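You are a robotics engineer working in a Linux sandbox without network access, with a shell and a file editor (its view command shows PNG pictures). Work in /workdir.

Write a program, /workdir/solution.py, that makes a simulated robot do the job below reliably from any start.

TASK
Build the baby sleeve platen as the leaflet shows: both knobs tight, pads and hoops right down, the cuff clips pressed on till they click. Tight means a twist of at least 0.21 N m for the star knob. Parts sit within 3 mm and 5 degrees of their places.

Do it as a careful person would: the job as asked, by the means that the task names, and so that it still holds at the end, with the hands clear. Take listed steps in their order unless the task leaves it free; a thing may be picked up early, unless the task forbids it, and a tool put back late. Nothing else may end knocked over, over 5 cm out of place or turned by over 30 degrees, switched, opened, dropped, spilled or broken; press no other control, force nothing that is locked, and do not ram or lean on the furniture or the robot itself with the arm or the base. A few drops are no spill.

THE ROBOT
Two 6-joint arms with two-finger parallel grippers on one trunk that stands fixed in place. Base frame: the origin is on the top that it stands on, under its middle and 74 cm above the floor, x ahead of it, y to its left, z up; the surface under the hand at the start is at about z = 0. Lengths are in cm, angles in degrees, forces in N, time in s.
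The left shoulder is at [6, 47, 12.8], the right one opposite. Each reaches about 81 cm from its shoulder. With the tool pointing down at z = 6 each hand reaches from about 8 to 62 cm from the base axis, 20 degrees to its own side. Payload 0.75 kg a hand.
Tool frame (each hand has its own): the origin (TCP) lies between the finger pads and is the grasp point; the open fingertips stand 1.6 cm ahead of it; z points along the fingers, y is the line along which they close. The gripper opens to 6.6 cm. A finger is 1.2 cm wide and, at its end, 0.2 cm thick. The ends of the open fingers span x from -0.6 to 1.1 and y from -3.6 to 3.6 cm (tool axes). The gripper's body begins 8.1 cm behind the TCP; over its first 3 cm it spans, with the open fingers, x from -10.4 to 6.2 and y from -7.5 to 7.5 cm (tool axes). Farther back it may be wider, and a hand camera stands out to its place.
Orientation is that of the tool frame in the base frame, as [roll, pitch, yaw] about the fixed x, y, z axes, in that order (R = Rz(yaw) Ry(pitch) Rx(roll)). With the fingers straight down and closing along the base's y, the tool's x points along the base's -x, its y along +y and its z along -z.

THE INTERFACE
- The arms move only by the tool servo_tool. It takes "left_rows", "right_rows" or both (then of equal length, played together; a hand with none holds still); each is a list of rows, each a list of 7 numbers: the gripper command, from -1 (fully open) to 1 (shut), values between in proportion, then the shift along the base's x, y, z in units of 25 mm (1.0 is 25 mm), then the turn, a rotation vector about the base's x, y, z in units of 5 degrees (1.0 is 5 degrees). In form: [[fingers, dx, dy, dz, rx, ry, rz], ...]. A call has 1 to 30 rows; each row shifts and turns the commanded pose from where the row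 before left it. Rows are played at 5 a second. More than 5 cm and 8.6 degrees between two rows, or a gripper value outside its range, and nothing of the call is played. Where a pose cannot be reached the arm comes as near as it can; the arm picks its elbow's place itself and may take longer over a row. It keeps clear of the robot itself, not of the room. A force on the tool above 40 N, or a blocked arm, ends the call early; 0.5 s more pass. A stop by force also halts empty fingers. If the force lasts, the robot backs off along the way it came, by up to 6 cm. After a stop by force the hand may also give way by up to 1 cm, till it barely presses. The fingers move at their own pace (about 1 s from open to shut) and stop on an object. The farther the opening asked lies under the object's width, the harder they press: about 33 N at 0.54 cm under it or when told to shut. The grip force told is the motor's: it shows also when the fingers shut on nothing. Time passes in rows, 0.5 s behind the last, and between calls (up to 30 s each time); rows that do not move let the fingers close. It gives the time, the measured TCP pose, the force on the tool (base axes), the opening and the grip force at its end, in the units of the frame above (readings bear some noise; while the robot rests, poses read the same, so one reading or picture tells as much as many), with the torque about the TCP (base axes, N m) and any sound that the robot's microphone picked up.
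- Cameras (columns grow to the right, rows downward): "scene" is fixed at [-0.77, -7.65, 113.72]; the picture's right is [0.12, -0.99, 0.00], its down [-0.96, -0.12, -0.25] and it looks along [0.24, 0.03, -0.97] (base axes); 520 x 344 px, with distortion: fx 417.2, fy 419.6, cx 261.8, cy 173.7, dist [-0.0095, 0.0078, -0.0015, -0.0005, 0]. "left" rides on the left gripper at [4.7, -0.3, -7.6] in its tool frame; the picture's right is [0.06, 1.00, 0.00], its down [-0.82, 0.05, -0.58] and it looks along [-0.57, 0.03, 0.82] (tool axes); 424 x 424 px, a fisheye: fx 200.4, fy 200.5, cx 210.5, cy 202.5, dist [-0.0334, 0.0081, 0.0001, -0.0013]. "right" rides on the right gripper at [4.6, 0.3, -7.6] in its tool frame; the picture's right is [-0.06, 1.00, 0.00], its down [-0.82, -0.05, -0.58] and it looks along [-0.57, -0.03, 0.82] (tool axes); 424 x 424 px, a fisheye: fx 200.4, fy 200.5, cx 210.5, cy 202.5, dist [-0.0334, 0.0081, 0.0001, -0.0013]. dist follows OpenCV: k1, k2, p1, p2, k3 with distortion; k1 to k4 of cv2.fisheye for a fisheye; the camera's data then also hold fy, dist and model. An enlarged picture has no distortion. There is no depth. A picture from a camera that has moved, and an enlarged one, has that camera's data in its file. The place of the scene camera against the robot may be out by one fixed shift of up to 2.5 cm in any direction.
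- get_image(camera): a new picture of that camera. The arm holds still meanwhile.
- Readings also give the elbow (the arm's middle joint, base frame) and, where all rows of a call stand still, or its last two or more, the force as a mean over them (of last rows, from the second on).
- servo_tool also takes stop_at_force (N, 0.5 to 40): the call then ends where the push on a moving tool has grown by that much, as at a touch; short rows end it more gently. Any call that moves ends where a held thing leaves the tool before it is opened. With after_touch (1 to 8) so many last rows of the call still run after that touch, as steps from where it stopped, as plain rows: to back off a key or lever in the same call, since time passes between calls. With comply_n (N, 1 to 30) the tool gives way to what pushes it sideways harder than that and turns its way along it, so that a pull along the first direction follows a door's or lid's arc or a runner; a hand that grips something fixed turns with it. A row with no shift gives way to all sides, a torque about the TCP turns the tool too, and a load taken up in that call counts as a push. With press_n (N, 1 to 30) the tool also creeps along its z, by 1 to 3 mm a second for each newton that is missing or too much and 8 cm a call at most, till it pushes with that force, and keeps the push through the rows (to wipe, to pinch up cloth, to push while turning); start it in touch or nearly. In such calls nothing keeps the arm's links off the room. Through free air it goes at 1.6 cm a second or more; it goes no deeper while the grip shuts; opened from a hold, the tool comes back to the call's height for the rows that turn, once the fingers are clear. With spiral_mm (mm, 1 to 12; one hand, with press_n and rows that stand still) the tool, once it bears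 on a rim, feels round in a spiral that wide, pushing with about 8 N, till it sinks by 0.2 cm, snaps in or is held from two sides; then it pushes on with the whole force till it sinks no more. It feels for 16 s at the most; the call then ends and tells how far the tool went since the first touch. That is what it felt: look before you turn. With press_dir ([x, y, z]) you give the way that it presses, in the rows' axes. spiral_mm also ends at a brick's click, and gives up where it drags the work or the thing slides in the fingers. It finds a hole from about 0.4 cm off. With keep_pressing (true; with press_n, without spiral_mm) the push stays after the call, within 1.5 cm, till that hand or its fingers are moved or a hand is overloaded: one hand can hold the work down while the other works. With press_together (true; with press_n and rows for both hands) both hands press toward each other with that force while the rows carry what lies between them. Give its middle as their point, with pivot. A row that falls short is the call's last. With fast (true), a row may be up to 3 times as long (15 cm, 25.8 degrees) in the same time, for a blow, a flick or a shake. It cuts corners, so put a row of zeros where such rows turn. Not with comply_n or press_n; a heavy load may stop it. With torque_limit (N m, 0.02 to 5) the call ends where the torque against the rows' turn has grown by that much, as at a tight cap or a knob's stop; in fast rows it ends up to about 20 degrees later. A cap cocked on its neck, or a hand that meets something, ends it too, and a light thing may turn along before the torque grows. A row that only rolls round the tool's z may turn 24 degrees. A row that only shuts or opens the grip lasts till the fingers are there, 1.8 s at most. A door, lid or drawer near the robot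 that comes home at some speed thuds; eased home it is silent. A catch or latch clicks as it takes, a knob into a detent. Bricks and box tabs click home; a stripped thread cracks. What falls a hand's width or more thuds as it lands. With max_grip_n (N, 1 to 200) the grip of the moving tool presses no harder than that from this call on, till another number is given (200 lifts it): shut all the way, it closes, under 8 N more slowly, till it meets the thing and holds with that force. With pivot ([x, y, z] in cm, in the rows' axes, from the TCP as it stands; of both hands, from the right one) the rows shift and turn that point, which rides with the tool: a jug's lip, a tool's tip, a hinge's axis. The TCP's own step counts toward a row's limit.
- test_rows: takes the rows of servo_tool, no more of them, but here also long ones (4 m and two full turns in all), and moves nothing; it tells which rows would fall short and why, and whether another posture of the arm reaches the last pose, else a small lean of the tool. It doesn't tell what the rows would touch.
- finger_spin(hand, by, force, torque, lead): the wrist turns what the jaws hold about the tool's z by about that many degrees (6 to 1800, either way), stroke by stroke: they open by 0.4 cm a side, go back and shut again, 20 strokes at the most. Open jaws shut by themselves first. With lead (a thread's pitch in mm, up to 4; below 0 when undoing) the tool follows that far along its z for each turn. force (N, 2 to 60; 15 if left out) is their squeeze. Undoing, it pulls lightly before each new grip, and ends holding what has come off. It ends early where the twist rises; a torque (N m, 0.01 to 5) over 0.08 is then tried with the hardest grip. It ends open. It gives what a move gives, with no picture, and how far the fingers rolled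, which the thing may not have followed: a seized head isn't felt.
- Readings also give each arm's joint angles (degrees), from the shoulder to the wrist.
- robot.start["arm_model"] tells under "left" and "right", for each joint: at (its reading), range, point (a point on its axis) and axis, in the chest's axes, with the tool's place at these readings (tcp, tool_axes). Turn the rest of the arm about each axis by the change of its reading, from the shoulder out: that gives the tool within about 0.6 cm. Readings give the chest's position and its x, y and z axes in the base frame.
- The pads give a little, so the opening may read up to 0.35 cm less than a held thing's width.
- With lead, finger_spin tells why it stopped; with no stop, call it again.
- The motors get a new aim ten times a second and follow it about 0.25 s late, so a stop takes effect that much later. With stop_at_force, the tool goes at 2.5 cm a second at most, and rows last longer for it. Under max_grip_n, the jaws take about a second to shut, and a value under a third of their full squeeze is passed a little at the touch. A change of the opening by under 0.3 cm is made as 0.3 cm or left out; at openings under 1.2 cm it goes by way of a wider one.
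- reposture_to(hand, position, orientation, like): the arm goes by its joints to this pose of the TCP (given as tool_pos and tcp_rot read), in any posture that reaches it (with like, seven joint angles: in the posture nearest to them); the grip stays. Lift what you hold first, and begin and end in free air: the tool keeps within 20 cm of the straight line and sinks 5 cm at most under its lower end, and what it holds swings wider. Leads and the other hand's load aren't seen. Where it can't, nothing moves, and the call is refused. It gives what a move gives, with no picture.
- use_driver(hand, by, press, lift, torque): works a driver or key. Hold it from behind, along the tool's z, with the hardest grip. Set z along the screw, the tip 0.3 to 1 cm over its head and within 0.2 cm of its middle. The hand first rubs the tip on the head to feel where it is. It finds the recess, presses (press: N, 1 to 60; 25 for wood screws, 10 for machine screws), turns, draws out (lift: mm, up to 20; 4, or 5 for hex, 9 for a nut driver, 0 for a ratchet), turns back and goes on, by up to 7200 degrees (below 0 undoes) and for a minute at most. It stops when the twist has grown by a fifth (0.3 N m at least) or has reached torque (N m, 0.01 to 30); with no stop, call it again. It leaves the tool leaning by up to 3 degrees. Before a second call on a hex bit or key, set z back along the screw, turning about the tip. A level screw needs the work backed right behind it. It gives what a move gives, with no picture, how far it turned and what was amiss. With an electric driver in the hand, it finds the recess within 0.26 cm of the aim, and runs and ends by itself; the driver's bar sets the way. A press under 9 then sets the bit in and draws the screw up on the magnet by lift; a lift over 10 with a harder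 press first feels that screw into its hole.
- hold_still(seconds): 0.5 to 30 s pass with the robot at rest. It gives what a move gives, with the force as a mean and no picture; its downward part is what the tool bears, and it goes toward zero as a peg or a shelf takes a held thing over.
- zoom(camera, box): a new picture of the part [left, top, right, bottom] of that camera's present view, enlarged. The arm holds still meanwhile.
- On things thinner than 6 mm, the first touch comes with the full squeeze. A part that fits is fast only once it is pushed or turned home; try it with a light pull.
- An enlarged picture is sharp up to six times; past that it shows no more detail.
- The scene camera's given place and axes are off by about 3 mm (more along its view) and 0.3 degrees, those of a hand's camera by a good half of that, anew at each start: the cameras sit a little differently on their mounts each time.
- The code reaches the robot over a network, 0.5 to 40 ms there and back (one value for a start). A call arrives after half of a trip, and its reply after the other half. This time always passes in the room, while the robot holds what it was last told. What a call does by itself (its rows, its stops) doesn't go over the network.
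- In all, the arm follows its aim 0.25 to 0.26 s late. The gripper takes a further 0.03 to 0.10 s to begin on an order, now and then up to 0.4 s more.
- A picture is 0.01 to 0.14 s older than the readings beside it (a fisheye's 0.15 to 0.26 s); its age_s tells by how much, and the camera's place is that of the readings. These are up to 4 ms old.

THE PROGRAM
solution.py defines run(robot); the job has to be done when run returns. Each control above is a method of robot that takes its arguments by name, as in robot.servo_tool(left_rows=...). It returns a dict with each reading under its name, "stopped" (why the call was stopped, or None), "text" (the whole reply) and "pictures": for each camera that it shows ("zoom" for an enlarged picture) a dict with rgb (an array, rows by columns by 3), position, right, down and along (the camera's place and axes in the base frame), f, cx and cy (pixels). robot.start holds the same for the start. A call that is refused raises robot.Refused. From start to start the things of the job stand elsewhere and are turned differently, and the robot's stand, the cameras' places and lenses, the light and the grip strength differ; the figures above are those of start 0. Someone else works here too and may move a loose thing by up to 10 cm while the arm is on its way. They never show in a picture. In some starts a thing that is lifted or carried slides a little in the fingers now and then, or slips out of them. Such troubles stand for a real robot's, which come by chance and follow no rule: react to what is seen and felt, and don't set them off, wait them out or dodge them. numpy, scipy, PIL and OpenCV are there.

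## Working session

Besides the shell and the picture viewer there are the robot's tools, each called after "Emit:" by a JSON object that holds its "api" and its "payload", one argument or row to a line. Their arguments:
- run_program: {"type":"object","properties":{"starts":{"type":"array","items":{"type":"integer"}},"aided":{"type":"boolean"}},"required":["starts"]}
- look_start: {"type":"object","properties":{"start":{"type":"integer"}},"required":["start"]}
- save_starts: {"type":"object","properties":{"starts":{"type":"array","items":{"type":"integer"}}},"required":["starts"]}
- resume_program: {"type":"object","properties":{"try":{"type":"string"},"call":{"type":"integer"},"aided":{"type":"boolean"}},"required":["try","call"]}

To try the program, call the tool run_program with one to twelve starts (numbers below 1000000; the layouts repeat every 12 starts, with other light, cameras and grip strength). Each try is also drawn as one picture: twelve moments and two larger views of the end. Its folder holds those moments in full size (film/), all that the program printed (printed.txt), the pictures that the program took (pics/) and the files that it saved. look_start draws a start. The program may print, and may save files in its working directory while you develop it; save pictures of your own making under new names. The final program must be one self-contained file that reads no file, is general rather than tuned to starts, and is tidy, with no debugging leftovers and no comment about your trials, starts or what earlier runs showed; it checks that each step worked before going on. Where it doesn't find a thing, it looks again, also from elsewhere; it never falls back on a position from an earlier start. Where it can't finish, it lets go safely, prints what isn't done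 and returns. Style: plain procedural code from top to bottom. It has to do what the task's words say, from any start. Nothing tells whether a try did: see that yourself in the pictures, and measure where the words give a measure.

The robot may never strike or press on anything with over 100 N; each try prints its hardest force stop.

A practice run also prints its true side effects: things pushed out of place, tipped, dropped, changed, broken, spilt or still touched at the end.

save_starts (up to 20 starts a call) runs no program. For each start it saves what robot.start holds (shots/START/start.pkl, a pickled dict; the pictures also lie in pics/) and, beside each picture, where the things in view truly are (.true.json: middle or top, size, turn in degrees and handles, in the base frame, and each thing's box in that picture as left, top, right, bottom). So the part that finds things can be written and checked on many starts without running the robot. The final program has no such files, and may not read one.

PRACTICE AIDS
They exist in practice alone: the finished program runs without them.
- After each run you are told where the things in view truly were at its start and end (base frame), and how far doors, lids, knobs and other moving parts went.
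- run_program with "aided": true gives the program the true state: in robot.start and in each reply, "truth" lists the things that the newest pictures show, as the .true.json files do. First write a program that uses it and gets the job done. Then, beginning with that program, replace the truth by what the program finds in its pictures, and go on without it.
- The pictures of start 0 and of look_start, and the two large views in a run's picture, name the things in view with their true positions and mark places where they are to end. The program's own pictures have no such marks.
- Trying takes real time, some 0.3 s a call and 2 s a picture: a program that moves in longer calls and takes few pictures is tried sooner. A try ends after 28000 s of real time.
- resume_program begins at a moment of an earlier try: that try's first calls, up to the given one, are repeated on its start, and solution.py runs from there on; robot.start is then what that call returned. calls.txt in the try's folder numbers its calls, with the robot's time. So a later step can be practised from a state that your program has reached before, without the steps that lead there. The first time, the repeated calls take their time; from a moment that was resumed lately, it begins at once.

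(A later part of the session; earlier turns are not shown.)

```bash
cd /workdir; sed -n 240,470p src/50_look.py; sed -n 298,340p src/20_vision.py
```

```text
    """Learn an arm's errors from looks at the base and the parts round it, with the tool turned different ways."""
    base, side, looks = the('base'), arms[hand]['side'], 0
    for turned, out, height in ((0, 0, 20), (90, 0, 14), (-90, 8, 14), (0, 22, 14)):
        yaws = side * (60 + turned + np.array([0, 25, -25, 50, -50]))
        q = vantage(hand, base['pose'][:3, 3] + [2, side * out, 0], height, yaws)
        if q is None:
            continue
        travel(robot, hand, q)
        pics, guess = photograph(robot, hand), np.eye(4)
        if looks < 2:
            centre = base['pose'][:2, 3]
            found = find(pics, 'base', centre - 16, centre + 16, NO_SOLIDS, 1, ROUGH)
            guess = found[0] @ inv(base['pose']) if found else guess
        looks += orient(hand, pics, guess)['platen'] is not None
    if looks < 2:
        raise Displaced("the %s hand's camera can't make out the base" % hand)
    arms[hand]['calibrated'] = True


# ---------------------------------------------------------------- searching the table

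TABLE = np.array([[-12, -62], [68, 62]])
SCENE_TILE = np.array([150, 100])
CELL = 0.5      # of the grid on which a dropped part is looked for


def missing():
    return [part for part in parts if part['pose'] is None and part['seat'] is None]


def find_platen(pics):
    """Note where the base is, with all that is built in on it, if the pictures show it."""
    taken = solids_of(resting())
    move_platen(pose())
    bodies = bodies_of(list(filter(in_platen, resting())), pose())
    fits = [fit_bodies(pics, bodies, S, FLAT, taken, (1.6, 1.2, 0.6, 0.3, 0.15, 0.1)) for kind in ('base', 'platen')
            for T in likely_poses(pics, kind, *TABLE, taken, 1) for S in variants(kind, T)]
    print('  find platen', [(fit[0][:3, 3].round(1), round(heading(fit[0])), round(fit[2], 2), fit[3]) for fit in fits])  # dev
    best = max((fit for fit in fits if fit[2] > 0.6), key=lambda fit: fit[3], default=None)
    move_platen(best and laid('base', best[0]))


def find_missing(pics, left_over=np.eye(4), low=TABLE[0], high=TABLE[1]):
    if the('base')['pose'] is None:
        unsettle(0.1)
        if built('riser'):
            return find_platen(pics)
    for kind in dict.fromkeys(part['kind'] for part in missing()):
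        lost = [part for part in missing() if part['kind'] == kind]
        bounds = (np.maximum(low, (35, -35)), np.minimum(high, (68, 35))) if kind == 'leaflet' else (low, high)
        if (bounds[1] - bounds[0]).min() > 10:
            for part, T in zip(lost, find(pics, kind, *bounds, solids_of(resting(), left_over), len(lost), FLAT)):
                part['pose'] = laid(kind, inv(left_over) @ T)


def evidence(pics, kind, points):
    """For each point, how much the pictures speak for (up to 1) or against (down to -1) a part's being there.

    Its colour says nothing where the floor, or a known thing of that colour, lies behind the point."""
    colour, known = SHAPES[kind]['colour'], solids_of(resting())
    twins = placed(solids_of([part for part in resting() if SHAPES[part['kind']]['colour'] == colour]), pose(), 0.4)
    total, count = np.zeros(len(points)), np.ones(len(points))
    chunks = np.array_split(np.arange(len(points)), len(points) // 2000)
    for pic in pics:
        eye, coloured = pic['position'], cv2.dilate(likeness(pic['img'], colour), np.ones((3, 3)))
        for index in chunks:
            index = index[in_view(pic, project(pic, points[index])) & ((points[index] - eye) @ pic['along'] > 3)]
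            index = index[~hidden(eye, points[index], np.concatenate([pic['robot'], known]))]
            if len(index):
                ground = eye + (points[index] - eye) * eye[2] / (eye[2] - points[index, 2:])
                telling = ~hidden(eye, ground, twins) & (inside_sides(ground) > 0) & (np.abs(ground[:, 0] - 31) < 31)
                total[index] += sample(coloured, project(pic, points[index])[None])[0] * (1 + telling) - 1
                count[index] += 1
    return np.where(np.concatenate([distances(points[index], known) for index in chunks]) < -0.2, -1, total / count)


def attitudes(kind):
    """The ways in which a part may be turned when it lies on something or leans against it, in groups that look alike."""
    if kind in ('knob', 'clip'):
        return [[pose(yaw=yaw) @ rest] for rest in SHAPES[kind]['rests']
                for yaw in range(0, 360 // SHAPES[kind]['symmetry'] if abs(rest[2, 2]) > 0.9 else 360, 24)]
    tilts = [pose(roll=angle) for angle in range(-90, 91, 15)]
    tilts += [pose(pitch=way * angle, roll=side) for angle in (7, 14, 21, 28) for way in (1, -1) for side in (-20, 0, 20)]
    return [[pose(yaw=first + yaw) @ tilt for yaw in range(0, 180, 5)]
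            for tilt in tilts for first in range(0, 360 // SHAPES[kind]['symmetry'], 180)]


def astray_poses(pics, kind):
    """Poses on and round the platen that suit a part's colour, each with its mean evidence."""
    shape, base = SHAPES[kind], the('base')['pose']
    margin = 3 + 1.4 * np.abs(shape['boxes']).max()
    axes = np.arange(-16 - margin, 11 + margin, CELL), np.arange(-8 - margin, 8 + margin, CELL), np.arange(0, 10, CELL)
    grid = np.stack(np.meshgrid(*axes, indexing='ij'), -1)
    cells = evidence(pics, kind, apply(base, grid.reshape(-1, 3))).reshape(grid.shape[:3]).astype(np.float32)
    body = np.vstack([lattice(box.reshape(3, 2) @ [[0.8, 0.2], [0.2, 0.8]], margin / 10) for box in shape['boxes']])

    def best_place(T):
        T = pose(*-apply(T, shape['hull']).min(0)) @ T
        offsets = np.round(apply(T, body) / CELL).astype(int).clip(max=np.array(cells.shape) - 1)
        a, b, c = cells.shape - offsets.max(0)
        means = sum(cells[i:i + a, j:j + b, k:k + c] for i, j, k in offsets) / len(offsets)
        return means.max(), base @ pose(*grid[np.unravel_index(means.argmax(), means.shape)]) @ T
    places = [max(map(best_place, group), key=lambda place: place[0]) for group in attitudes(kind)]
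    least = max(0.05, 0.6 * max(mean for mean, _ in places))
    return [place for place in places if place[0] > least]


def find_astray(pics, part):
    """Look for a part on the platen or against it, in pictures from several sides.  If it is on a seat, it counts as built in."""
    kind, taken, fits = part['kind'], solids_of(resting()), []
    for mean, guess in astray_poses(pics, kind):
        T, _, share, count = fit_pose(pics, [(kind, pose())], guess, ASTRAY, taken, (0.9, 0.5, 0.25, 0.15))
        if share > 0.4 and count > 40 and not overlap(kind, T, placed(taken, pose(), -0.3)):
            fits.append((mean + share + coverage(pics, kind, T, taken), T))
    print('  astray', kind, [(round(m, 2), apply(T, middle(kind)).round(1), round(heading(T)), round(lean(T))) for m, T in sorted(fits, key=lambda f: -f[0])[:4]])  # dev
    if fits:
        part['pose'] = settled(kind, max(fits, key=lambda fit: fit[0])[1])
        for seat in (S for seat in free_seats(kind) if kind == next_kind() for S in alike(kind, seat)):
            if on_guides(kind, inv(seat_pose(kind, seat)) @ part['pose']):
                part.update(seat=seat, home=False, tries=0)


def find_sides(pic):
    """Widen the table's known sides to where the scene camera's picture shows its top."""
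    view, points = top_view([pic], (0, -74), (70, 74), 0)
    across = points[0, (likeness(np.nan_to_num(view), 'teal') > 0.5).mean(0) > 0.15, 1]
    scene['sides'] = [across.min(initial=scene['sides'][0]), across.max(initial=scene['sides'][1])]


def scene_pictures(robot):
    """The scene camera's picture, and enlarged ones that cover the table."""
    pics = [take(robot, 'scene')]
    find_sides(pics[0])
    pixels = project(pics[0], lattice((*TABLE[:, 0], *TABLE[:, 1], 0, 0), 6))
    low, high = np.maximum(pixels.min(0), 0), np.minimum(pixels.max(0), pics[0]['rgb'].shape[1::-1])
    counts = np.ceil((high - low - 10) / (SCENE_TILE - 10)).astype(int)
    for corner in itertools.product(*map(np.linspace, low, high - SCENE_TILE, counts)):
        if ((pixels > corner) & (pixels < corner + SCENE_TILE)).all(1).sum() > 3:
            pics.append(take(robot, 'scene', [*corner, *corner + SCENE_TILE]))
    solids = np.concatenate([trunk_solids(), *[arm_solids(hand, joints(hand)) for hand in HANDS]])
    for pic in pics:
        pic['robot'] = solids
    for kind in ('base', 'bed', 'hoop'):
        if scene['lift'] is None:
            found = find(pics, kind, *TABLE, NO_SOLIDS, 1, spread(1, 1, 1.5, 0.3, 0.3, 10))
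            scene['lift'] = found[0][2, 3] if found else None
    for pic in pics:
        pic['position'] = pic['position'] - [0, 0, scene['lift'] or 0]
    return pics


def stand_aside(robot, eye, spots, wanted):
    """Put each arm where it hides least of the wanted spots from the eye.  Tells which stay hidden."""
    covered = np.zeros(len(spots), bool)
    for hand in HANDS:
        q = np.array([stance + [arms[hand]['side'] * swing, 0, 0, 0, 0, 0] for stance in STANCES[:2] for swing in (0, 15, -30, -60)])
        q = q[clearance(hand, q, obstacles(hand), tool_balls(hand)) > 1]
        shadows = [hidden(eye, spots, arm_solids(hand, stance)) for stance in q]
        best = np.argmin([wanted[mask].sum() for mask in shadows])
        travel(robot, hand, q[best])
        covered |= shadows[best]
    return covered


def spot_base(robot, hand):
    """Look for the base with a hand's camera, whose errors may still be unknown."""
    park(robot, other(hand))
    q = vantage(hand, (24, 0), 24, arms[hand]['side'] * np.array([60, 30, 90]))
    if q is not None:
        travel(robot, hand, q)
        pics = photograph(robot, hand)
        unsettle(1.5)
        if built('riser'):
            return find_platen(pics)
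        for T in find(pics, 'base', *TABLE, NO_SOLIDS, 1, ROUGH):
            move_platen(laid('base', T))


def search(robot):
    """Find the missing parts: with the scene camera, the arms standing in different ways; then with the hands."""
    spots = lattice((0, 58, -52, 52, 0, 0), 4)
    wanted = np.ones(len(spots))
    for _ in range(3):
        if not missing():
            return
        covered = stand_aside(robot, scene['eye'], spots, wanted)
        wanted[~covered] *= 0.1
        pics = scene_pictures(robot)
        if scene['lift'] is not None:
            find_missing(pics)
        record('scene', 'scene', pics[:1], [([(p['kind'], p['pose']) for p in resting()], pose())])  # dev
    for hand in HANDS:
        if the('base')['pose'] is None:
            spot_base(robot, hand)
    if the('base')['pose'] is not None:
        search_with_hands(robot)


def search_with_hands(robot):
    """Look over the platen and the table from close by.  A part that has been carried may have fallen on the platen."""
    pics = []
    for spot, hand in itertools.product((None, (38, 8), (18, 22), (40, 35), (18, 2), (24, 45)), HANDS):
        if not missing():
            return
        make_ready(robot, hand)
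        target = np.multiply(spot, (1, arms[hand]['side'])) if spot else the('base')['pose'][:2, 3]
        q = vantage(hand, target, 22, (0, 45, -45, 90, -90, 135, -135))
        if q is None:
            continue
        travel(robot, hand, q)
        view = look(robot, hand)
        find_missing(view['pics'], view['left_over'], target - 25, target + 25)
        if view['platen'] is not None:
            pics.append(carried_over(view['pics'][0], inv(view['platen'])))
    for part in missing():
        if part['source'] is not None and pics:
            find_astray(pics, part)


def make_ready(robot, hand):
    """Give this hand the table, and see that its errors are known."""
    park(robot, other(hand))
    for _ in range(2):
        if not arms[hand]['fingers found']:
            arms[hand]['fingers found'] = find_fingers(robot, hand)
        if not arms[hand]['calibrated']:
            calibrate(robot, hand)
    for box in outline:
        cv2.fillConvexPoly(inside, cv2.convexHull(np.round((box + half)[:, ::-1] * 16).astype(np.int32)), 1, shift=4)
    away = cv2.distanceTransform(1 - inside, cv2.DIST_L2, 3) * GRID
    return [(mask / mask.sum()).astype(np.float32) for mask in (inside, (away > 0.7) & (away < 2.0))]


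def likely_poses(pics, kind, low, high, taken, count):
    """Poses on the table at which the colours suit the part, best first; taken are other things' solids."""
    shape, height = SHAPES[kind], SHAPES[kind]['boxes'][0, 4:].mean()
    view, points = top_view(pics, low, high, height)
    unknown = ~np.isfinite(view[..., 0]) | shadow(pics[0], points, pics[0]['robot'], height)
    other = shadow(pics[0], points, taken, 0.3)
    view = np.nan_to_num(view)
    ground = np.maximum(likeness(view, 'teal'), shadow(pics[0], points, taken, -8))
    maps = [np.where(unknown, 0.4, m).astype(np.float32) for m in (likeness(view, shape['colour']) * ~other, ground)]
    step = np.clip(60 / np.abs(shape['boxes']).max(), 4, 18)
    turns = [pose(yaw=yaw) @ rest for rest in distinct_rests(kind) for yaw in np.arange(0, 360 / shape['symmetry'], step)]
    best, which = np.zeros(other.shape, np.float32), np.zeros(other.shape, int)
    for k, T in enumerate(turns):
        score = np.prod([cv2.filter2D(m, -1, w, borderType=cv2.BORDER_REPLICATE) for m, w in zip(maps, stencil(kind, T))], 0)
        which[score > best] = k
        best = np.maximum(best, score)
    found = []
    while len(found) < count and best.max() > (0.18 if kind in ('base', 'leaflet') else 0.27):
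        i, j = np.unravel_index(best.argmax(), best.shape)
        found.append(pose(*points[i, j, :2]) @ turns[which[i, j]])
        cv2.circle(best, (int(j), int(i)), int(max(2.5, 0.5 * np.abs(shape['boxes']).max()) / GRID), 0, -1)
    return found


def variants(kind, T):
    """Poses that look much like T from above."""
    centre, facing, poses = apply(T, middle(kind)), heading(T @ pose(yaw=90)) - 90, []
    for rest in distinct_rests(kind):
        span = 360 // SHAPES[kind]['symmetry'] if abs(rest[2, 2]) > 0.9 else 360
        poses += [pose(yaw=facing + yaw) @ rest for yaw in range(0, span, 24 if kind == 'knob' else 180)]
    return [pose(*(centre - apply(S, middle(kind)))[:2]) @ S for S in poses]


def overlap(kind, T, solids):
    """Whether a part at T would lie well inside any of the solids."""
    points = np.vstack([lattice(box, 0.7) for box in SHAPES[kind]['boxes']])
    return len(solids) > 0 and distances(apply(T, points), solids).min() < -0.25
```

```bash
cd /workdir; cat src/60_plan.py
```

```text
# ---------------------------------------------------------------- holds and seats

FINGERTIP = (0.36, 0, TIP)      # the middle between the fingertips, in the tool frame


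def hold(width, point, yaw, pitch, cost=0.0, gape=2.0, lead=0.36, builds=True):
    """A way to take a part that is so wide: the tool's pose on it, with the fingertips' middle at the point.

    builds tells whether the part can be built in from this hold."""
    return dict(pose=pose(*point, yaw, pitch, 180) @ pose(-lead, 0, -TIP), width=width,
                gape=min(width + gape, OPEN), cost=cost, builds=builds)


def across(width, tip, places, ends=()):
    """Holds across a long part, with the fingertips so high: at places along it, and near its ends to move it."""
    return [hold(width, (x, 0, tip + 0.5 * np.sin(np.radians(abs(pitch)))), yaw, pitch, 0.7 * k + (pitch / 17) ** 2,
                 1.6, builds=x in places and abs(pitch) <= 30)
            for k, x in enumerate(places + ends) for yaw in (0, 180) for pitch in (0, 15, -15, 30, -30, 42, -42)]


def spare(holds, T, cost=0.0):
    """The steeper ones of these holds, moved by T on the part, and with a further cost."""
    return [dict(way, pose=T @ way['pose'], cost=way['cost'] + cost) for way in holds if way['pose'][2, 2] < -0.9]


def clip_holds():
    """By the ends of the tab when it stands; and, to move it, by the ends of its body or tab at any slant."""
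    holds = [hold(2.46, (0, 0, 1.8), yaw, pitch, abs(pitch) / 8) for yaw in (0, 180) for pitch in (0, 15, -15)]
    slants = list(itertools.product((0, 180), (45, -45, 52, -52, 38, -38, 90, -90, 70, -70, 110, -110, 0, 20, -20)))
    holds += [hold(5.2, apply(pose(0, 0, 0.8, yaw, pitch), (0, 0, -0.3)), yaw, pitch, 1.0, builds=False) for yaw, pitch in slants]
    for yaw, pitch in slants:
        sine = np.sin(np.radians(pitch))
        if 30 < abs(pitch) <= 90:
            holds.append(hold(2.46, apply(pose(yaw=yaw), (-0.3 * sine, 0, 1.8 + 0.75 * sine ** 2)), yaw, pitch, 3.0, builds=False))
    return holds


def knob_holds():
    """From above; and at a steep slant, to stand it up when it has fallen over."""
    holds = [hold(2.8, (0, 0, 1.0), yaw, pitch, (pitch / 20) ** 2, lead=0, builds=pitch == 0)
             for yaw in range(0, 360, 72) for pitch in (0, 20, -20, 40, -40)]
    for yaw, pitch, way in itertools.product(range(0, 360, 24), (32, 48, 82, 128, 136), (1, -1)):
        if pitch < 90 or yaw % 72 == 0:
            tip = apply(pose(0, 0, 1.5, yaw, pitch), (0, 0, -0.1 if pitch > 90 else -0.6))
            holds.append(hold(2.8, tip, yaw + 90 - 90 * way, way * pitch, 6.0, builds=False))
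    return holds


def riser_holds():
    """As it stands, and as it lies when it has fallen over."""
    return across(2.8, 1.0, (2.0, -1.0), (4.5, -4.5)) + spare(across(3.0, 1.7, (), (0.0, 4.0, -4.0)), inv(ON_SIDE))


def leaning_holds(kind, places, high=None):
    """For a flat part that leans on something: by its upper edge, and across it with the fingertips so high."""
    *_, half, _, thickness = SHAPES[kind]['boxes'][0]
    edge = [dict(way, gape=thickness + 2.6) for way in across(thickness, 2 * half - 1.0, (), places)]
    holds = [way for side in (1, -1) for way in spare(edge, inv(pose(0, side * thickness / 2, half, roll=side * 90)))]
    return holds + (spare(across(2 * half, high, (), places), pose(), 10) if high else [])


HOLDS = dict(riser=riser_holds(), clip=clip_holds(), knob=knob_holds(),
             bed=across(4.0, 0.6, (-1.0, -4.0), (0.3, -5.0)) + leaning_holds('bed', (-1.0, -4.5, 2.5)),
             bar=across(2.4, 0.25, (0.0,), (4.0, -4.0)) + leaning_holds('bar', (0.0, 4.0, -4.0), 0.6),
             pad=across(3.0, 0.48, (0.0,), (4.5, -4.5)) + leaning_holds('pad', (0.0, 4.5, -4.5)),
             hoop=across(5.8, 0.3, (0.0,), (4.5, -4.5)) + leaning_holds('hoop', (0.0, 4.5, -4.5), 0.8))


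def pushes(x, top, gape):
    """Ways to press a built-in part down with the fingertips so far apart."""
    return [dict(hold(0, (x, 0, top), yaw, pitch, (pitch / 15) ** 2), gape=gape)
            for yaw in range(0, 360, 180 if gape else 45) for pitch in (0, 15, -15, 30, -30)]


FASTENINGS = dict(riser=pushes(5, RISER, 0), bed=pushes(8.4, BED, 0), bar=pushes(0, BAR, 0), pad=pushes(0, 0.9, 1.2),
                  hoop=pushes(0, 1.3, 4.9), **{kind: [way for way in HOLDS[kind] if way['builds']] for kind in ('knob', 'clip')})


def rakes(kind, top, x, half):
    """Ways to draw a part along with the open fingertips behind a long side: straight, or round its far corner.

    The fingers turn the part when they are offset from its middle.  A rake has the tool's poses
    when it touches the part, at several slants, the run-up to them, and the arc of its pull."""
    ways, low = [], max(top - 1.1, 0.35)
    for inward, along in itertools.product((1, -1), (0, 1.8, 3.2, -1.8, -3.2)):
        side = pose(x, -inward * half, 0, inward * 90)
        hull = apply(inv(side), SHAPES[kind]['hull'])
        pivot = apply(side, (hull[:, 0].max(), hull[:, 1].min() if along > 0 else hull[:, 1].max(), 0))
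        touches = [side @ pose(-(top - low) * np.tan(np.radians(slant + 14)), along, low, pitch=slant)
                   @ pose(yaw=flip, roll=180) @ pose(0.13 if flip else -0.86, 0, -TIP)
                   for slant in (0, 15, 30, 42, 48) for flip in (0, 180)]
        ways.append(dict(touches=np.array(touches), direction=side[:3, 0], run_up=0.8, gape=OPEN, pivot=pivot,
                         radius=apply(inv(side), pivot)[1] - along if along else np.inf))
    return ways


def tows():
    """The same for the base, which is too heavy to rake: the fingers grip a pin, and the base trails behind it."""
    ways = []
    for (x, y, _), course in itertools.product(PINS, range(0, 360, 30)):
        direction = turn([0, 0, course])[:, 0]
        radius = (TRAIL ** 2 + x ** 2 + y ** 2) / np.cross((x, y, 0), direction)[2]
        touches = [pose(x, y, 3.7, yaw, pitch, 180) @ pose(-0.36) for yaw in range(0, 360, 30) for pitch in (0, 20, -20, 40, -40)]
        ways.append(dict(touches=np.array(touches), direction=direction, run_up=0.0, gape=2.6, width=0.55,
                         pivot=(x, y, 0) + radius * np.cross(UP, direction), radius=radius))
    return ways


def drags(width, tip, ends):
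    """The same for a part that is gripped too near an end to be lifted: it slides straight along."""
    holds = across(width, tip, ends)
    return [dict(holds[0], touches=np.array([way['pose'] for way in holds]), direction=turn([0, 0, course])[:, 0],
                 run_up=0.0, radius=np.inf) for course in range(0, 360, 45)]


def raked(way, length):
    """A part's motion, in its own frame, when the fingers draw it so far."""
    if way['radius'] == np.inf:
        return pose(*way['direction'] * length)
    return pose(*way['pivot'], np.degrees(length / way['radius'])) @ pose(*-way['pivot'])


TRAIL = 7.5             # how far from its middle the base rubs on the table, on the whole
RAKES = dict(base=tows(), knob=[], clip=[],
             riser=rakes('riser', RISER, 0, 1.4) + drags(2.8, 1.0, (8, -8)),
             bed=rakes('bed', RIM, -2.5, 2.0) + drags(4.0, 0.6, (1.8, -10.5)),
             bar=rakes('bar', BAR, 0, 1.2), pad=rakes('pad', 0.9, 0, 1.5), hoop=rakes('hoop', 1.3, 0, 2.9))


def seat_rule(seats, on, entry, keys, stages, slack=0.5, lead=0.0):
    """Where a kind goes (poses on the base) and what guides it there.

    Its guides take it at the keys (x, y on the part); it first meets them entry cm above
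    its seat, lead cm along its length.  It is lowered to each of the stages (heights) in
    turn, and may then be slack cm too high."""
    return dict(seats=seats, on=on, entry=entry, keys=np.c_[keys, np.zeros(len(keys))], stages=stages, slack=slack, lead=(lead, 0, 0))


BED_X, DECK = STUD_X - BED_HOLE, PLATE + RISER
RULES = dict(
    riser=seat_rule([pose(STUD_X - 8, y, PLATE) for y in ROWS], 'base', STUD_TOP - PLATE, [(8, 0), (1.7, 0)], (4.5, 3.1, 0), lead=8),
    bed=seat_rule([pose(BED_X, y, DECK) for y in ROWS], 'base', STUD_TOP - DECK, [(BED_HOLE, 0), (5.3, 0)], (1.5, 0), lead=BED_HOLE),
    bar=seat_rule([pose(STUD_X, 0, DECK + BED, 90)], 'base', STUD_TOP - DECK - BED, [(ROW_Y, 0), (-ROW_Y, 0)], (1.2, 0)),
    knob=seat_rule([pose(STUD_X, y, DECK + BED + BAR) for y in ROWS], 'base', STUD_TOP - DECK - BED - BAR, [(0, 0)], (0.55,), 0.3),
    pad=seat_rule([pose(BED_X + POCKET_X, y, DECK + FLOOR) for y in ROWS], 'bed', RIM - FLOOR, [(6, 0), (-6, 0)], (0.05,), 0.35),
    hoop=seat_rule([pose(BED_X + POCKET_X, y, DECK + BED) for y in ROWS], 'bed', RIM - BED + 0.3, [(7, 0), (-7, 0)], (0,)),
    clip=seat_rule([pose(BED_X + PEG_X, y, DECK + BED) for y in ROWS], 'bed', RIM - BED, [(0, 1.8), (0, -1.8)], (0.4,)))
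ORDER = list(RULES)
OVER = 8.0              # height of the hand over its work when it travels


def loose(kind):
    return [part for part in resting() if part['kind'] == kind and part['seat'] is None]


def built(kind):
    return [part for part in parts if part['kind'] == kind and part['seat'] is not None]


def finished(part):
    """Whether a built-in part is home, or has been tried often enough."""
    return part['home'] or part['tries'] >= 3


def free_seats(kind):
    return [seat for seat in RULES[kind]['seats'] if all(size(gap(seat, part['seat'])[:3]) > 2 for part in built(kind))]


def support_of(kind, seat, among=parts):
    supports = [part for part in among if part['kind'] == RULES[kind]['on'] and in_platen(part)]
    return min(supports, key=lambda part: 0 if part['seat'] is None else abs(part['seat'][1, 3] - seat[1, 3]))


def platen(site, steps):
    """The platen as it will stand at the site when so many kinds of part are built in."""
    return [dict(kind='base', pose=site, seat=None)] + [dict(kind=kind, pose=site @ seat, seat=seat)
                                                        for kind in ORDER[:steps] for seat in RULES[kind]['seats']]


# ---------------------------------------------------------------- planning

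setbacks = {}           # extra costs of the holds that have failed, by kind, hand and hold


def pose_costs(hand, poses, opening, solids, touched=NO_SOLIDS):
    """How awkward each tool pose is, with the way down to it; infinite where it can't be taken.

    Only the fingertips may come near the table and the touched solids."""
    q, over, balls = solve(hand, poses), solve(hand, pose(z=OVER) @ poses), gripper_balls(opening)
    free = np.minimum(leeway(hand, q), leeway(hand, over))
    lowest = (poses[:, 2, :3] @ balls[balls[:, 3] == 0, :3].T).min(1) + poses[:, 2, 3]
    good = (free > 0.4) & (poses[:, 2, 2] < -0.55) & (lowest > 0.08)
    costs = np.full(len(poses), np.inf)
    if good.any():
        room = np.min([clearance(hand, q[good], solids, balls, table=False), clearance(hand, over[good], solids, balls) - 1,
                       clearance(hand, q[good], touched, balls[balls[:, 3] > 0.2])], 0)
        stretch = np.linalg.norm(poses[good, :3, 3] - arms[hand]['shoulder'], axis=1)
        costs[good] = np.where(room > 0.2, 3 * ramp(room, 1.5, 0) + 4 * ramp(free[good], 8, 0) ** 2 + stretch / 25, np.inf)
    return costs


def hold_costs(kind, poses, solids, touched=NO_SOLIDS, building=False):
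    """Costs of holding a part at each of the poses: an array by pose, hand and hold."""
    poses = np.reshape(poses, (-1, 4, 4))
    costs = np.full((len(poses), 2, len(HOLDS[kind])), np.inf)
    for (i, hand), (k, way) in itertools.product(enumerate(HANDS), enumerate(HOLDS[kind])):
        if len(poses) and (way['builds'] or not building):
            costs[:, i, k] = (pose_costs(hand, poses @ way['pose'], way['gape'], solids, touched)
                              + way['cost'] * (1 if building else 0.3) + setbacks.get((kind, hand, k), 0))
    return costs


def fixed_solids(*but):
    return np.concatenate([solids_of(resting(*but)), trunk_solids()])


def taking_costs(part):
    """Costs of taking a loose part where it lies: an array by hand and hold.  A camera under the hand sees it badly."""
    beneath = list(filter(in_platen, resting())) if perched(part) else []
    camera_side = np.array([(part['pose'] @ way['pose'])[2, 0] for way in HOLDS[part['kind']]])
    return hold_costs(part['kind'], part['pose'], fixed_solids(part, *beneath), solids_of(beneath))[0] + 3 * ramp(camera_side, -0.45, -0.75)


def seat_costs(part, seat, site):
    """Costs of building a part in at a seat: an array by the seat's equal poses, hand and hold."""
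    kind = part['kind']
    standing = platen(site, ORDER.index(kind))
    support = support_of(kind, seat, standing)
    others = [other_part for other_part in standing if other_part is not support] + built(kind)
    solids = np.concatenate([solids_of(others), solids_of([the('leaflet')] if the('leaflet')['pose'] is not None else []), trunk_solids()])
    return hold_costs(kind, alike(kind, raised(site @ seat, RULES[kind]['stages'][-1])), solids, solids_of([support]), building=True)


def building_costs(part, site):
    """Costs of building a part in at the best of its free seats: an array by hand and hold."""
    return np.min([seat_costs(part, seat, site).min(0) for seat in free_seats(part['kind'])], 0)


def hulls_at(kind, poses):
    return np.einsum('...hi,pi->...ph', poses[..., :3, :3], SHAPES[kind]['hull']) + poses[..., None, :3, 3]


def footprint(site):
    """The room over the table that the finished platen takes, and that the base passes on its way there."""
    return np.array([placed(block(-16.5, 10.75, -7.7, 7.7, -1, 8), site), placed(block(-10.75, 10.75, -7.5, 7.5, -1, 8), the('base')['pose'])])


def landings(kind, T):
    """The poses in which a part that is taken at T can be let go: upright, as it lay, or on an edge from which it falls upright."""
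    if kind in ('knob', 'clip'):
        return [pose(), *(alike(kind, SHAPES[kind]['rests'][1]) if lean(T) > 45 else ())]
    if abs(T[2, 1]) < (0.7 if kind == 'riser' else 0.55):
        return [pose()]
    side, half = np.sign(T[2, 1]), SHAPES[kind]['boxes'][0, 3]
    tipped = pose(0, -side * half, roll=side * (36 if kind == 'riser' else 52)) @ pose(0, side * half)
    return [tipped] if kind == 'riser' else [tipped, pose()]


def free_places(part, site):
    """A spread of poses at which a part can be put down, away from other parts and the platen's site."""
    kind, shape = part['kind'], SHAPES[part['kind']]
    solids = np.concatenate([fixed_solids(part), placed(footprint(site), pose(), 1.5)])
    spots = lattice((15, 51, -48, 48, 0, 0), 3)
    rests = landings(kind, part['pose'])
    turns = np.array([pose(yaw=yaw) @ rest @ pose(*-middle(kind) * (1, 1, 0))
                      for rest in rests for yaw in range(0, 360 // (shape['symmetry'] if len(rests) == 1 else 1), 30)])
    poses = np.array([pose(*spot) for spot in spots])[:, None] @ turns
    room = np.array([np.minimum(distances(hull, solids), inside_sides(hull) - 2).min(-1) for hull in hulls_at(kind, poses)])
    liking = room.clip(max=5) - np.abs(spots[:, :1] - 32) / 30
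    chosen = []
    for x, y in itertools.product((21, 33, 45), range(-42, 43, 12)):
        near = np.nonzero((np.abs(spots[:, :2] - (x, y)) <= 6).all(1))[0]
        chosen += [poses[near[s], t] for t, s in enumerate(liking[near].argmax(0)) if room[near[s], t] > 1.2]
    return np.reshape(chosen, (-1, 4, 4))


def cheapest(plans):
    return min(plans, key=lambda plan: plan['cost'], default=dict(cost=np.inf))


def best_carry(part, total, targets, final):
    """The cheapest of the carries, whose costs are given by target, hand and hold."""
    k, i, j = np.unravel_index(total.argmin(), total.shape)
    return dict(cost=total.min(), part=part, hand=HANDS[i], hold=j, target=targets[k], final=final)


def plan_direct(part, seat, site):
    """The carry that takes a part straight to a seat."""
    return best_carry(part, taking_costs(part) + seat_costs(part, seat, site), alike(part['kind'], seat), True)


def plan_staged(part, site):
    """The carry to a place on the table from which the part gets to a seat best."""
    kind, places, taking = part['kind'], free_places(part, site), taking_costs(part)
    if not len(places) or taking.min() == np.inf:
        return dict(cost=np.inf)
    solids = np.concatenate([fixed_solids(part), solids_of(platen(site, ORDER.index(kind) + 1))])
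    there, fallen = hold_costs(kind, places, solids), np.array([laid(kind, place) for place in places])
    again = there if np.allclose(fallen, places, atol=0.01) else hold_costs(kind, fallen, solids)
    onward = building_costs(part, site)
    for _ in range(3):
        from_place = np.minimum((again + onward).min((1, 2)) + 8, 100)
        by_place = there + from_place[:, None, None]
        onward = np.minimum(onward, by_place.min(0))
    return best_carry(part, taking + by_place, places, False)


def plan_rake(part, judge, solids):
    """The best way to draw a part along the table past the solids; judge gives the costs of an array of its poses."""
    kind, T, lengths, plans = part['kind'], part['pose'], np.array([1.5, 2.5, 3.5, 4.5, 6, 7.5, 9, 11, 13]), []
    ends = np.reshape([T @ raked(way, length) for way in RAKES[kind] for length in lengths], (-1, 4, 4))
    verdicts = judge(ends).reshape(-1, len(lengths))
    for (way, ends, verdict), hand in itertools.product(zip(RAKES[kind], ends.reshape(-1, len(lengths), 4, 4), verdicts), HANDS):
        starts = T @ pose(*-way['run_up'] * way['direction']) @ way['touches']
        first = pose_costs(hand, starts, way['gape'], solids, solids_of([part])) + 4 * (1 + starts[:, 2, 2])
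        if first.min() == np.inf or verdict.min() == np.inf:
            continue
        hulls = hulls_at(kind, np.array([T, *ends]))
        room, to_trunk = distances(hulls, solids).min(-1), distances(hulls, trunk_solids()).min(-1)
        grazing = ramp(np.minimum.accumulate(room[1:]), min(0.6, room[0] - 0.4), -1.0)
        clear = (grazing < 1) & (np.minimum.accumulate(to_trunk[1:]) > min(0.6, to_trunk[0] - 0.4))
        last = pose_costs(hand, (ends[:, None] @ way['touches']).reshape(-1, 4, 4), way['gape'], solids).reshape(len(ends), -1)
        outcome = np.where(clear, verdict + 2 * ramp(room[1:], 2.5, 0.5) + 8 * grazing + lengths / 6, np.inf)
        total = first + 0.3 * np.maximum.accumulate(last) + outcome[:, None] + (way['radius'] != np.inf)
        k, j = np.unravel_index(total.argmin(), total.shape)
        plans.append(dict(cost=total.min() + setbacks.get((kind, hand, 'rake'), 0), part=part, hand=hand, hold='rake', rake=way,
                          touch=way['touches'][j], length=lengths[k], target=ends[k]))
    return cheapest(plans)


def plan_fetch(part, site):
    """A move that gets a loose part out of the way, or to where it can be built in from."""
    kind, solids = part['kind'], fixed_solids(part)
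    plan = plan_staged(part, site)
    if plan['cost'] < np.inf:
        return plan

    def within_reach(poses):
        gain = poses[:, 0, 3] - part['pose'][0, 3]
        return np.minimum(hold_costs(kind, poses, solids).min((1, 2)), np.where(gain > 1, 40 - gain, np.inf))

    def ready(poses):
        clear = distances(hulls_at(kind, poses), footprint(site)).min(-1) > 1.2
        return np.where(clear, (hold_costs(kind, poses, solids) + building_costs(part, site)).min((1, 2)), np.inf)
    return plan_rake(part, within_reach if taking_costs(part).min() == np.inf else ready, solids)


def site_costs(sites):
    """For each of an array of poses of the base, the cost of the seat that is hardest to reach, and of beds near the trunk."""
    costs = []
    for kind in ORDER:
        for seat in RULES[kind]['seats']:
            goals = sites[:, None] @ np.array(alike(kind, seat))
            costs.append(hold_costs(kind, goals, trunk_solids(), building=True).reshape(len(sites), -1).min(1))
    room = distances(hulls_at('bed', sites[:, None] @ np.array(RULES['bed']['seats'])), trunk_solids()).min((1, 2))
    return np.max(costs, 0) + np.where(room > 1.0, 4 * ramp(room, 2.5, 1.0), np.inf)


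def plan_site():
    """The move that the base needs for all its seats to be within reach, or None."""
    base = the('base')
    present = site_costs(base['pose'][None])[0]
    print('  site', round(present, 1))  # dev
    if present < 7.5:
        return None

    def judge(sites):
        gain = sites[:, 0, 3] - base['pose'][0, 3]
        return np.minimum(2 * site_costs(sites), np.where(gain > 1, 60 - gain, np.inf))
    plan = plan_rake(base, judge, trunk_solids())
    return plan if plan['cost'] < 2 * present + 5 else None


def in_the_way(part, site):
    """Whether a loose part lies where the platen will be, or would be hard to take beside it."""
    kind, base = part['kind'], the('base')
    room = distances(hulls_at(kind, part['pose']), footprint(site)).min()
    if room > 8:
        return False
    solids = np.concatenate([fixed_solids(part, base), solids_of([dict(base, pose=site)])])
    alone, beside = (hold_costs(kind, part['pose'], np.concatenate([solids, more])).min()
                     for more in (NO_SOLIDS, solids_of(platen(site, ORDER.index(kind) + 1))))
    return beside > alone + 4 or (room < 0.8 and (kind != 'riser' or site is not base['pose']))


def preparations():
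    """Moves to make while the base is bare: clear its site, draw it there, and fetch what can't be gripped."""
    siting = plan_site()
    site = the('base')['pose'] if siting is None else siting['target']
    everything = [part for kind in ORDER for part in loose(kind)]
    yield from (plan_fetch(part, site) for part in everything if in_the_way(part, site))
    if siting:
        yield siting
    yield from (plan_fetch(part, site) for part in everything if taking_costs(part).min() == np.inf)


def plan_fastening(part):
    """The best way to press or screw a built-in part home."""
    kind = part['kind']
    beneath = [p for p in resting() if in_platen(p) and (p['seat'] is None or abs(p['seat'][1, 3] - part['seat'][1, 3]) < 6)]
    return cheapest(dict(cost=pose_costs(hand, (part['pose'] @ way['pose'])[None], way['gape'], fixed_solids(*beneath), solids_of(beneath))[0]
                         + way['cost'] + setbacks.get((kind, hand, ('fasten', k)), 0), part=part, hand=hand, hold=('fasten', k), way=way)
                    for hand in HANDS for k, way in enumerate(FASTENINGS[kind]))


def plan_move(kind):
    """The next move, when it is the turn of this kind."""
    site = the('base')['pose']
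    for part in (part for some in ORDER for part in loose(some) if perched(part)):
        plan = cheapest(plan_direct(part, seat, site) for seat in free_seats(kind) if part['kind'] == kind)
        plan = plan if plan['cost'] < np.inf else plan_fetch(part, site)
        if plan['cost'] < np.inf:
            return plan
    for part in built(kind):
        if not finished(part):
            return plan_fastening(part)
    for plan in () if built('riser') else preparations():
        if plan['cost'] < np.inf and plan['part']['moves'] < 6:
            return plan
    plans = [plan_direct(part, seat, site) for part in loose(kind) for seat in free_seats(kind)]
    costs = np.minimum([plan['cost'] for plan in plans], 50)
    print('  plan', kind, costs.round(1))  # dev
    if costs.min(initial=50) < 50:
        return plans[np.argmin(costs + 0.9 * costs[::-1] * (len(costs) == 4))]
    return cheapest(plan_fetch(part, site) for part in loose(kind))
```

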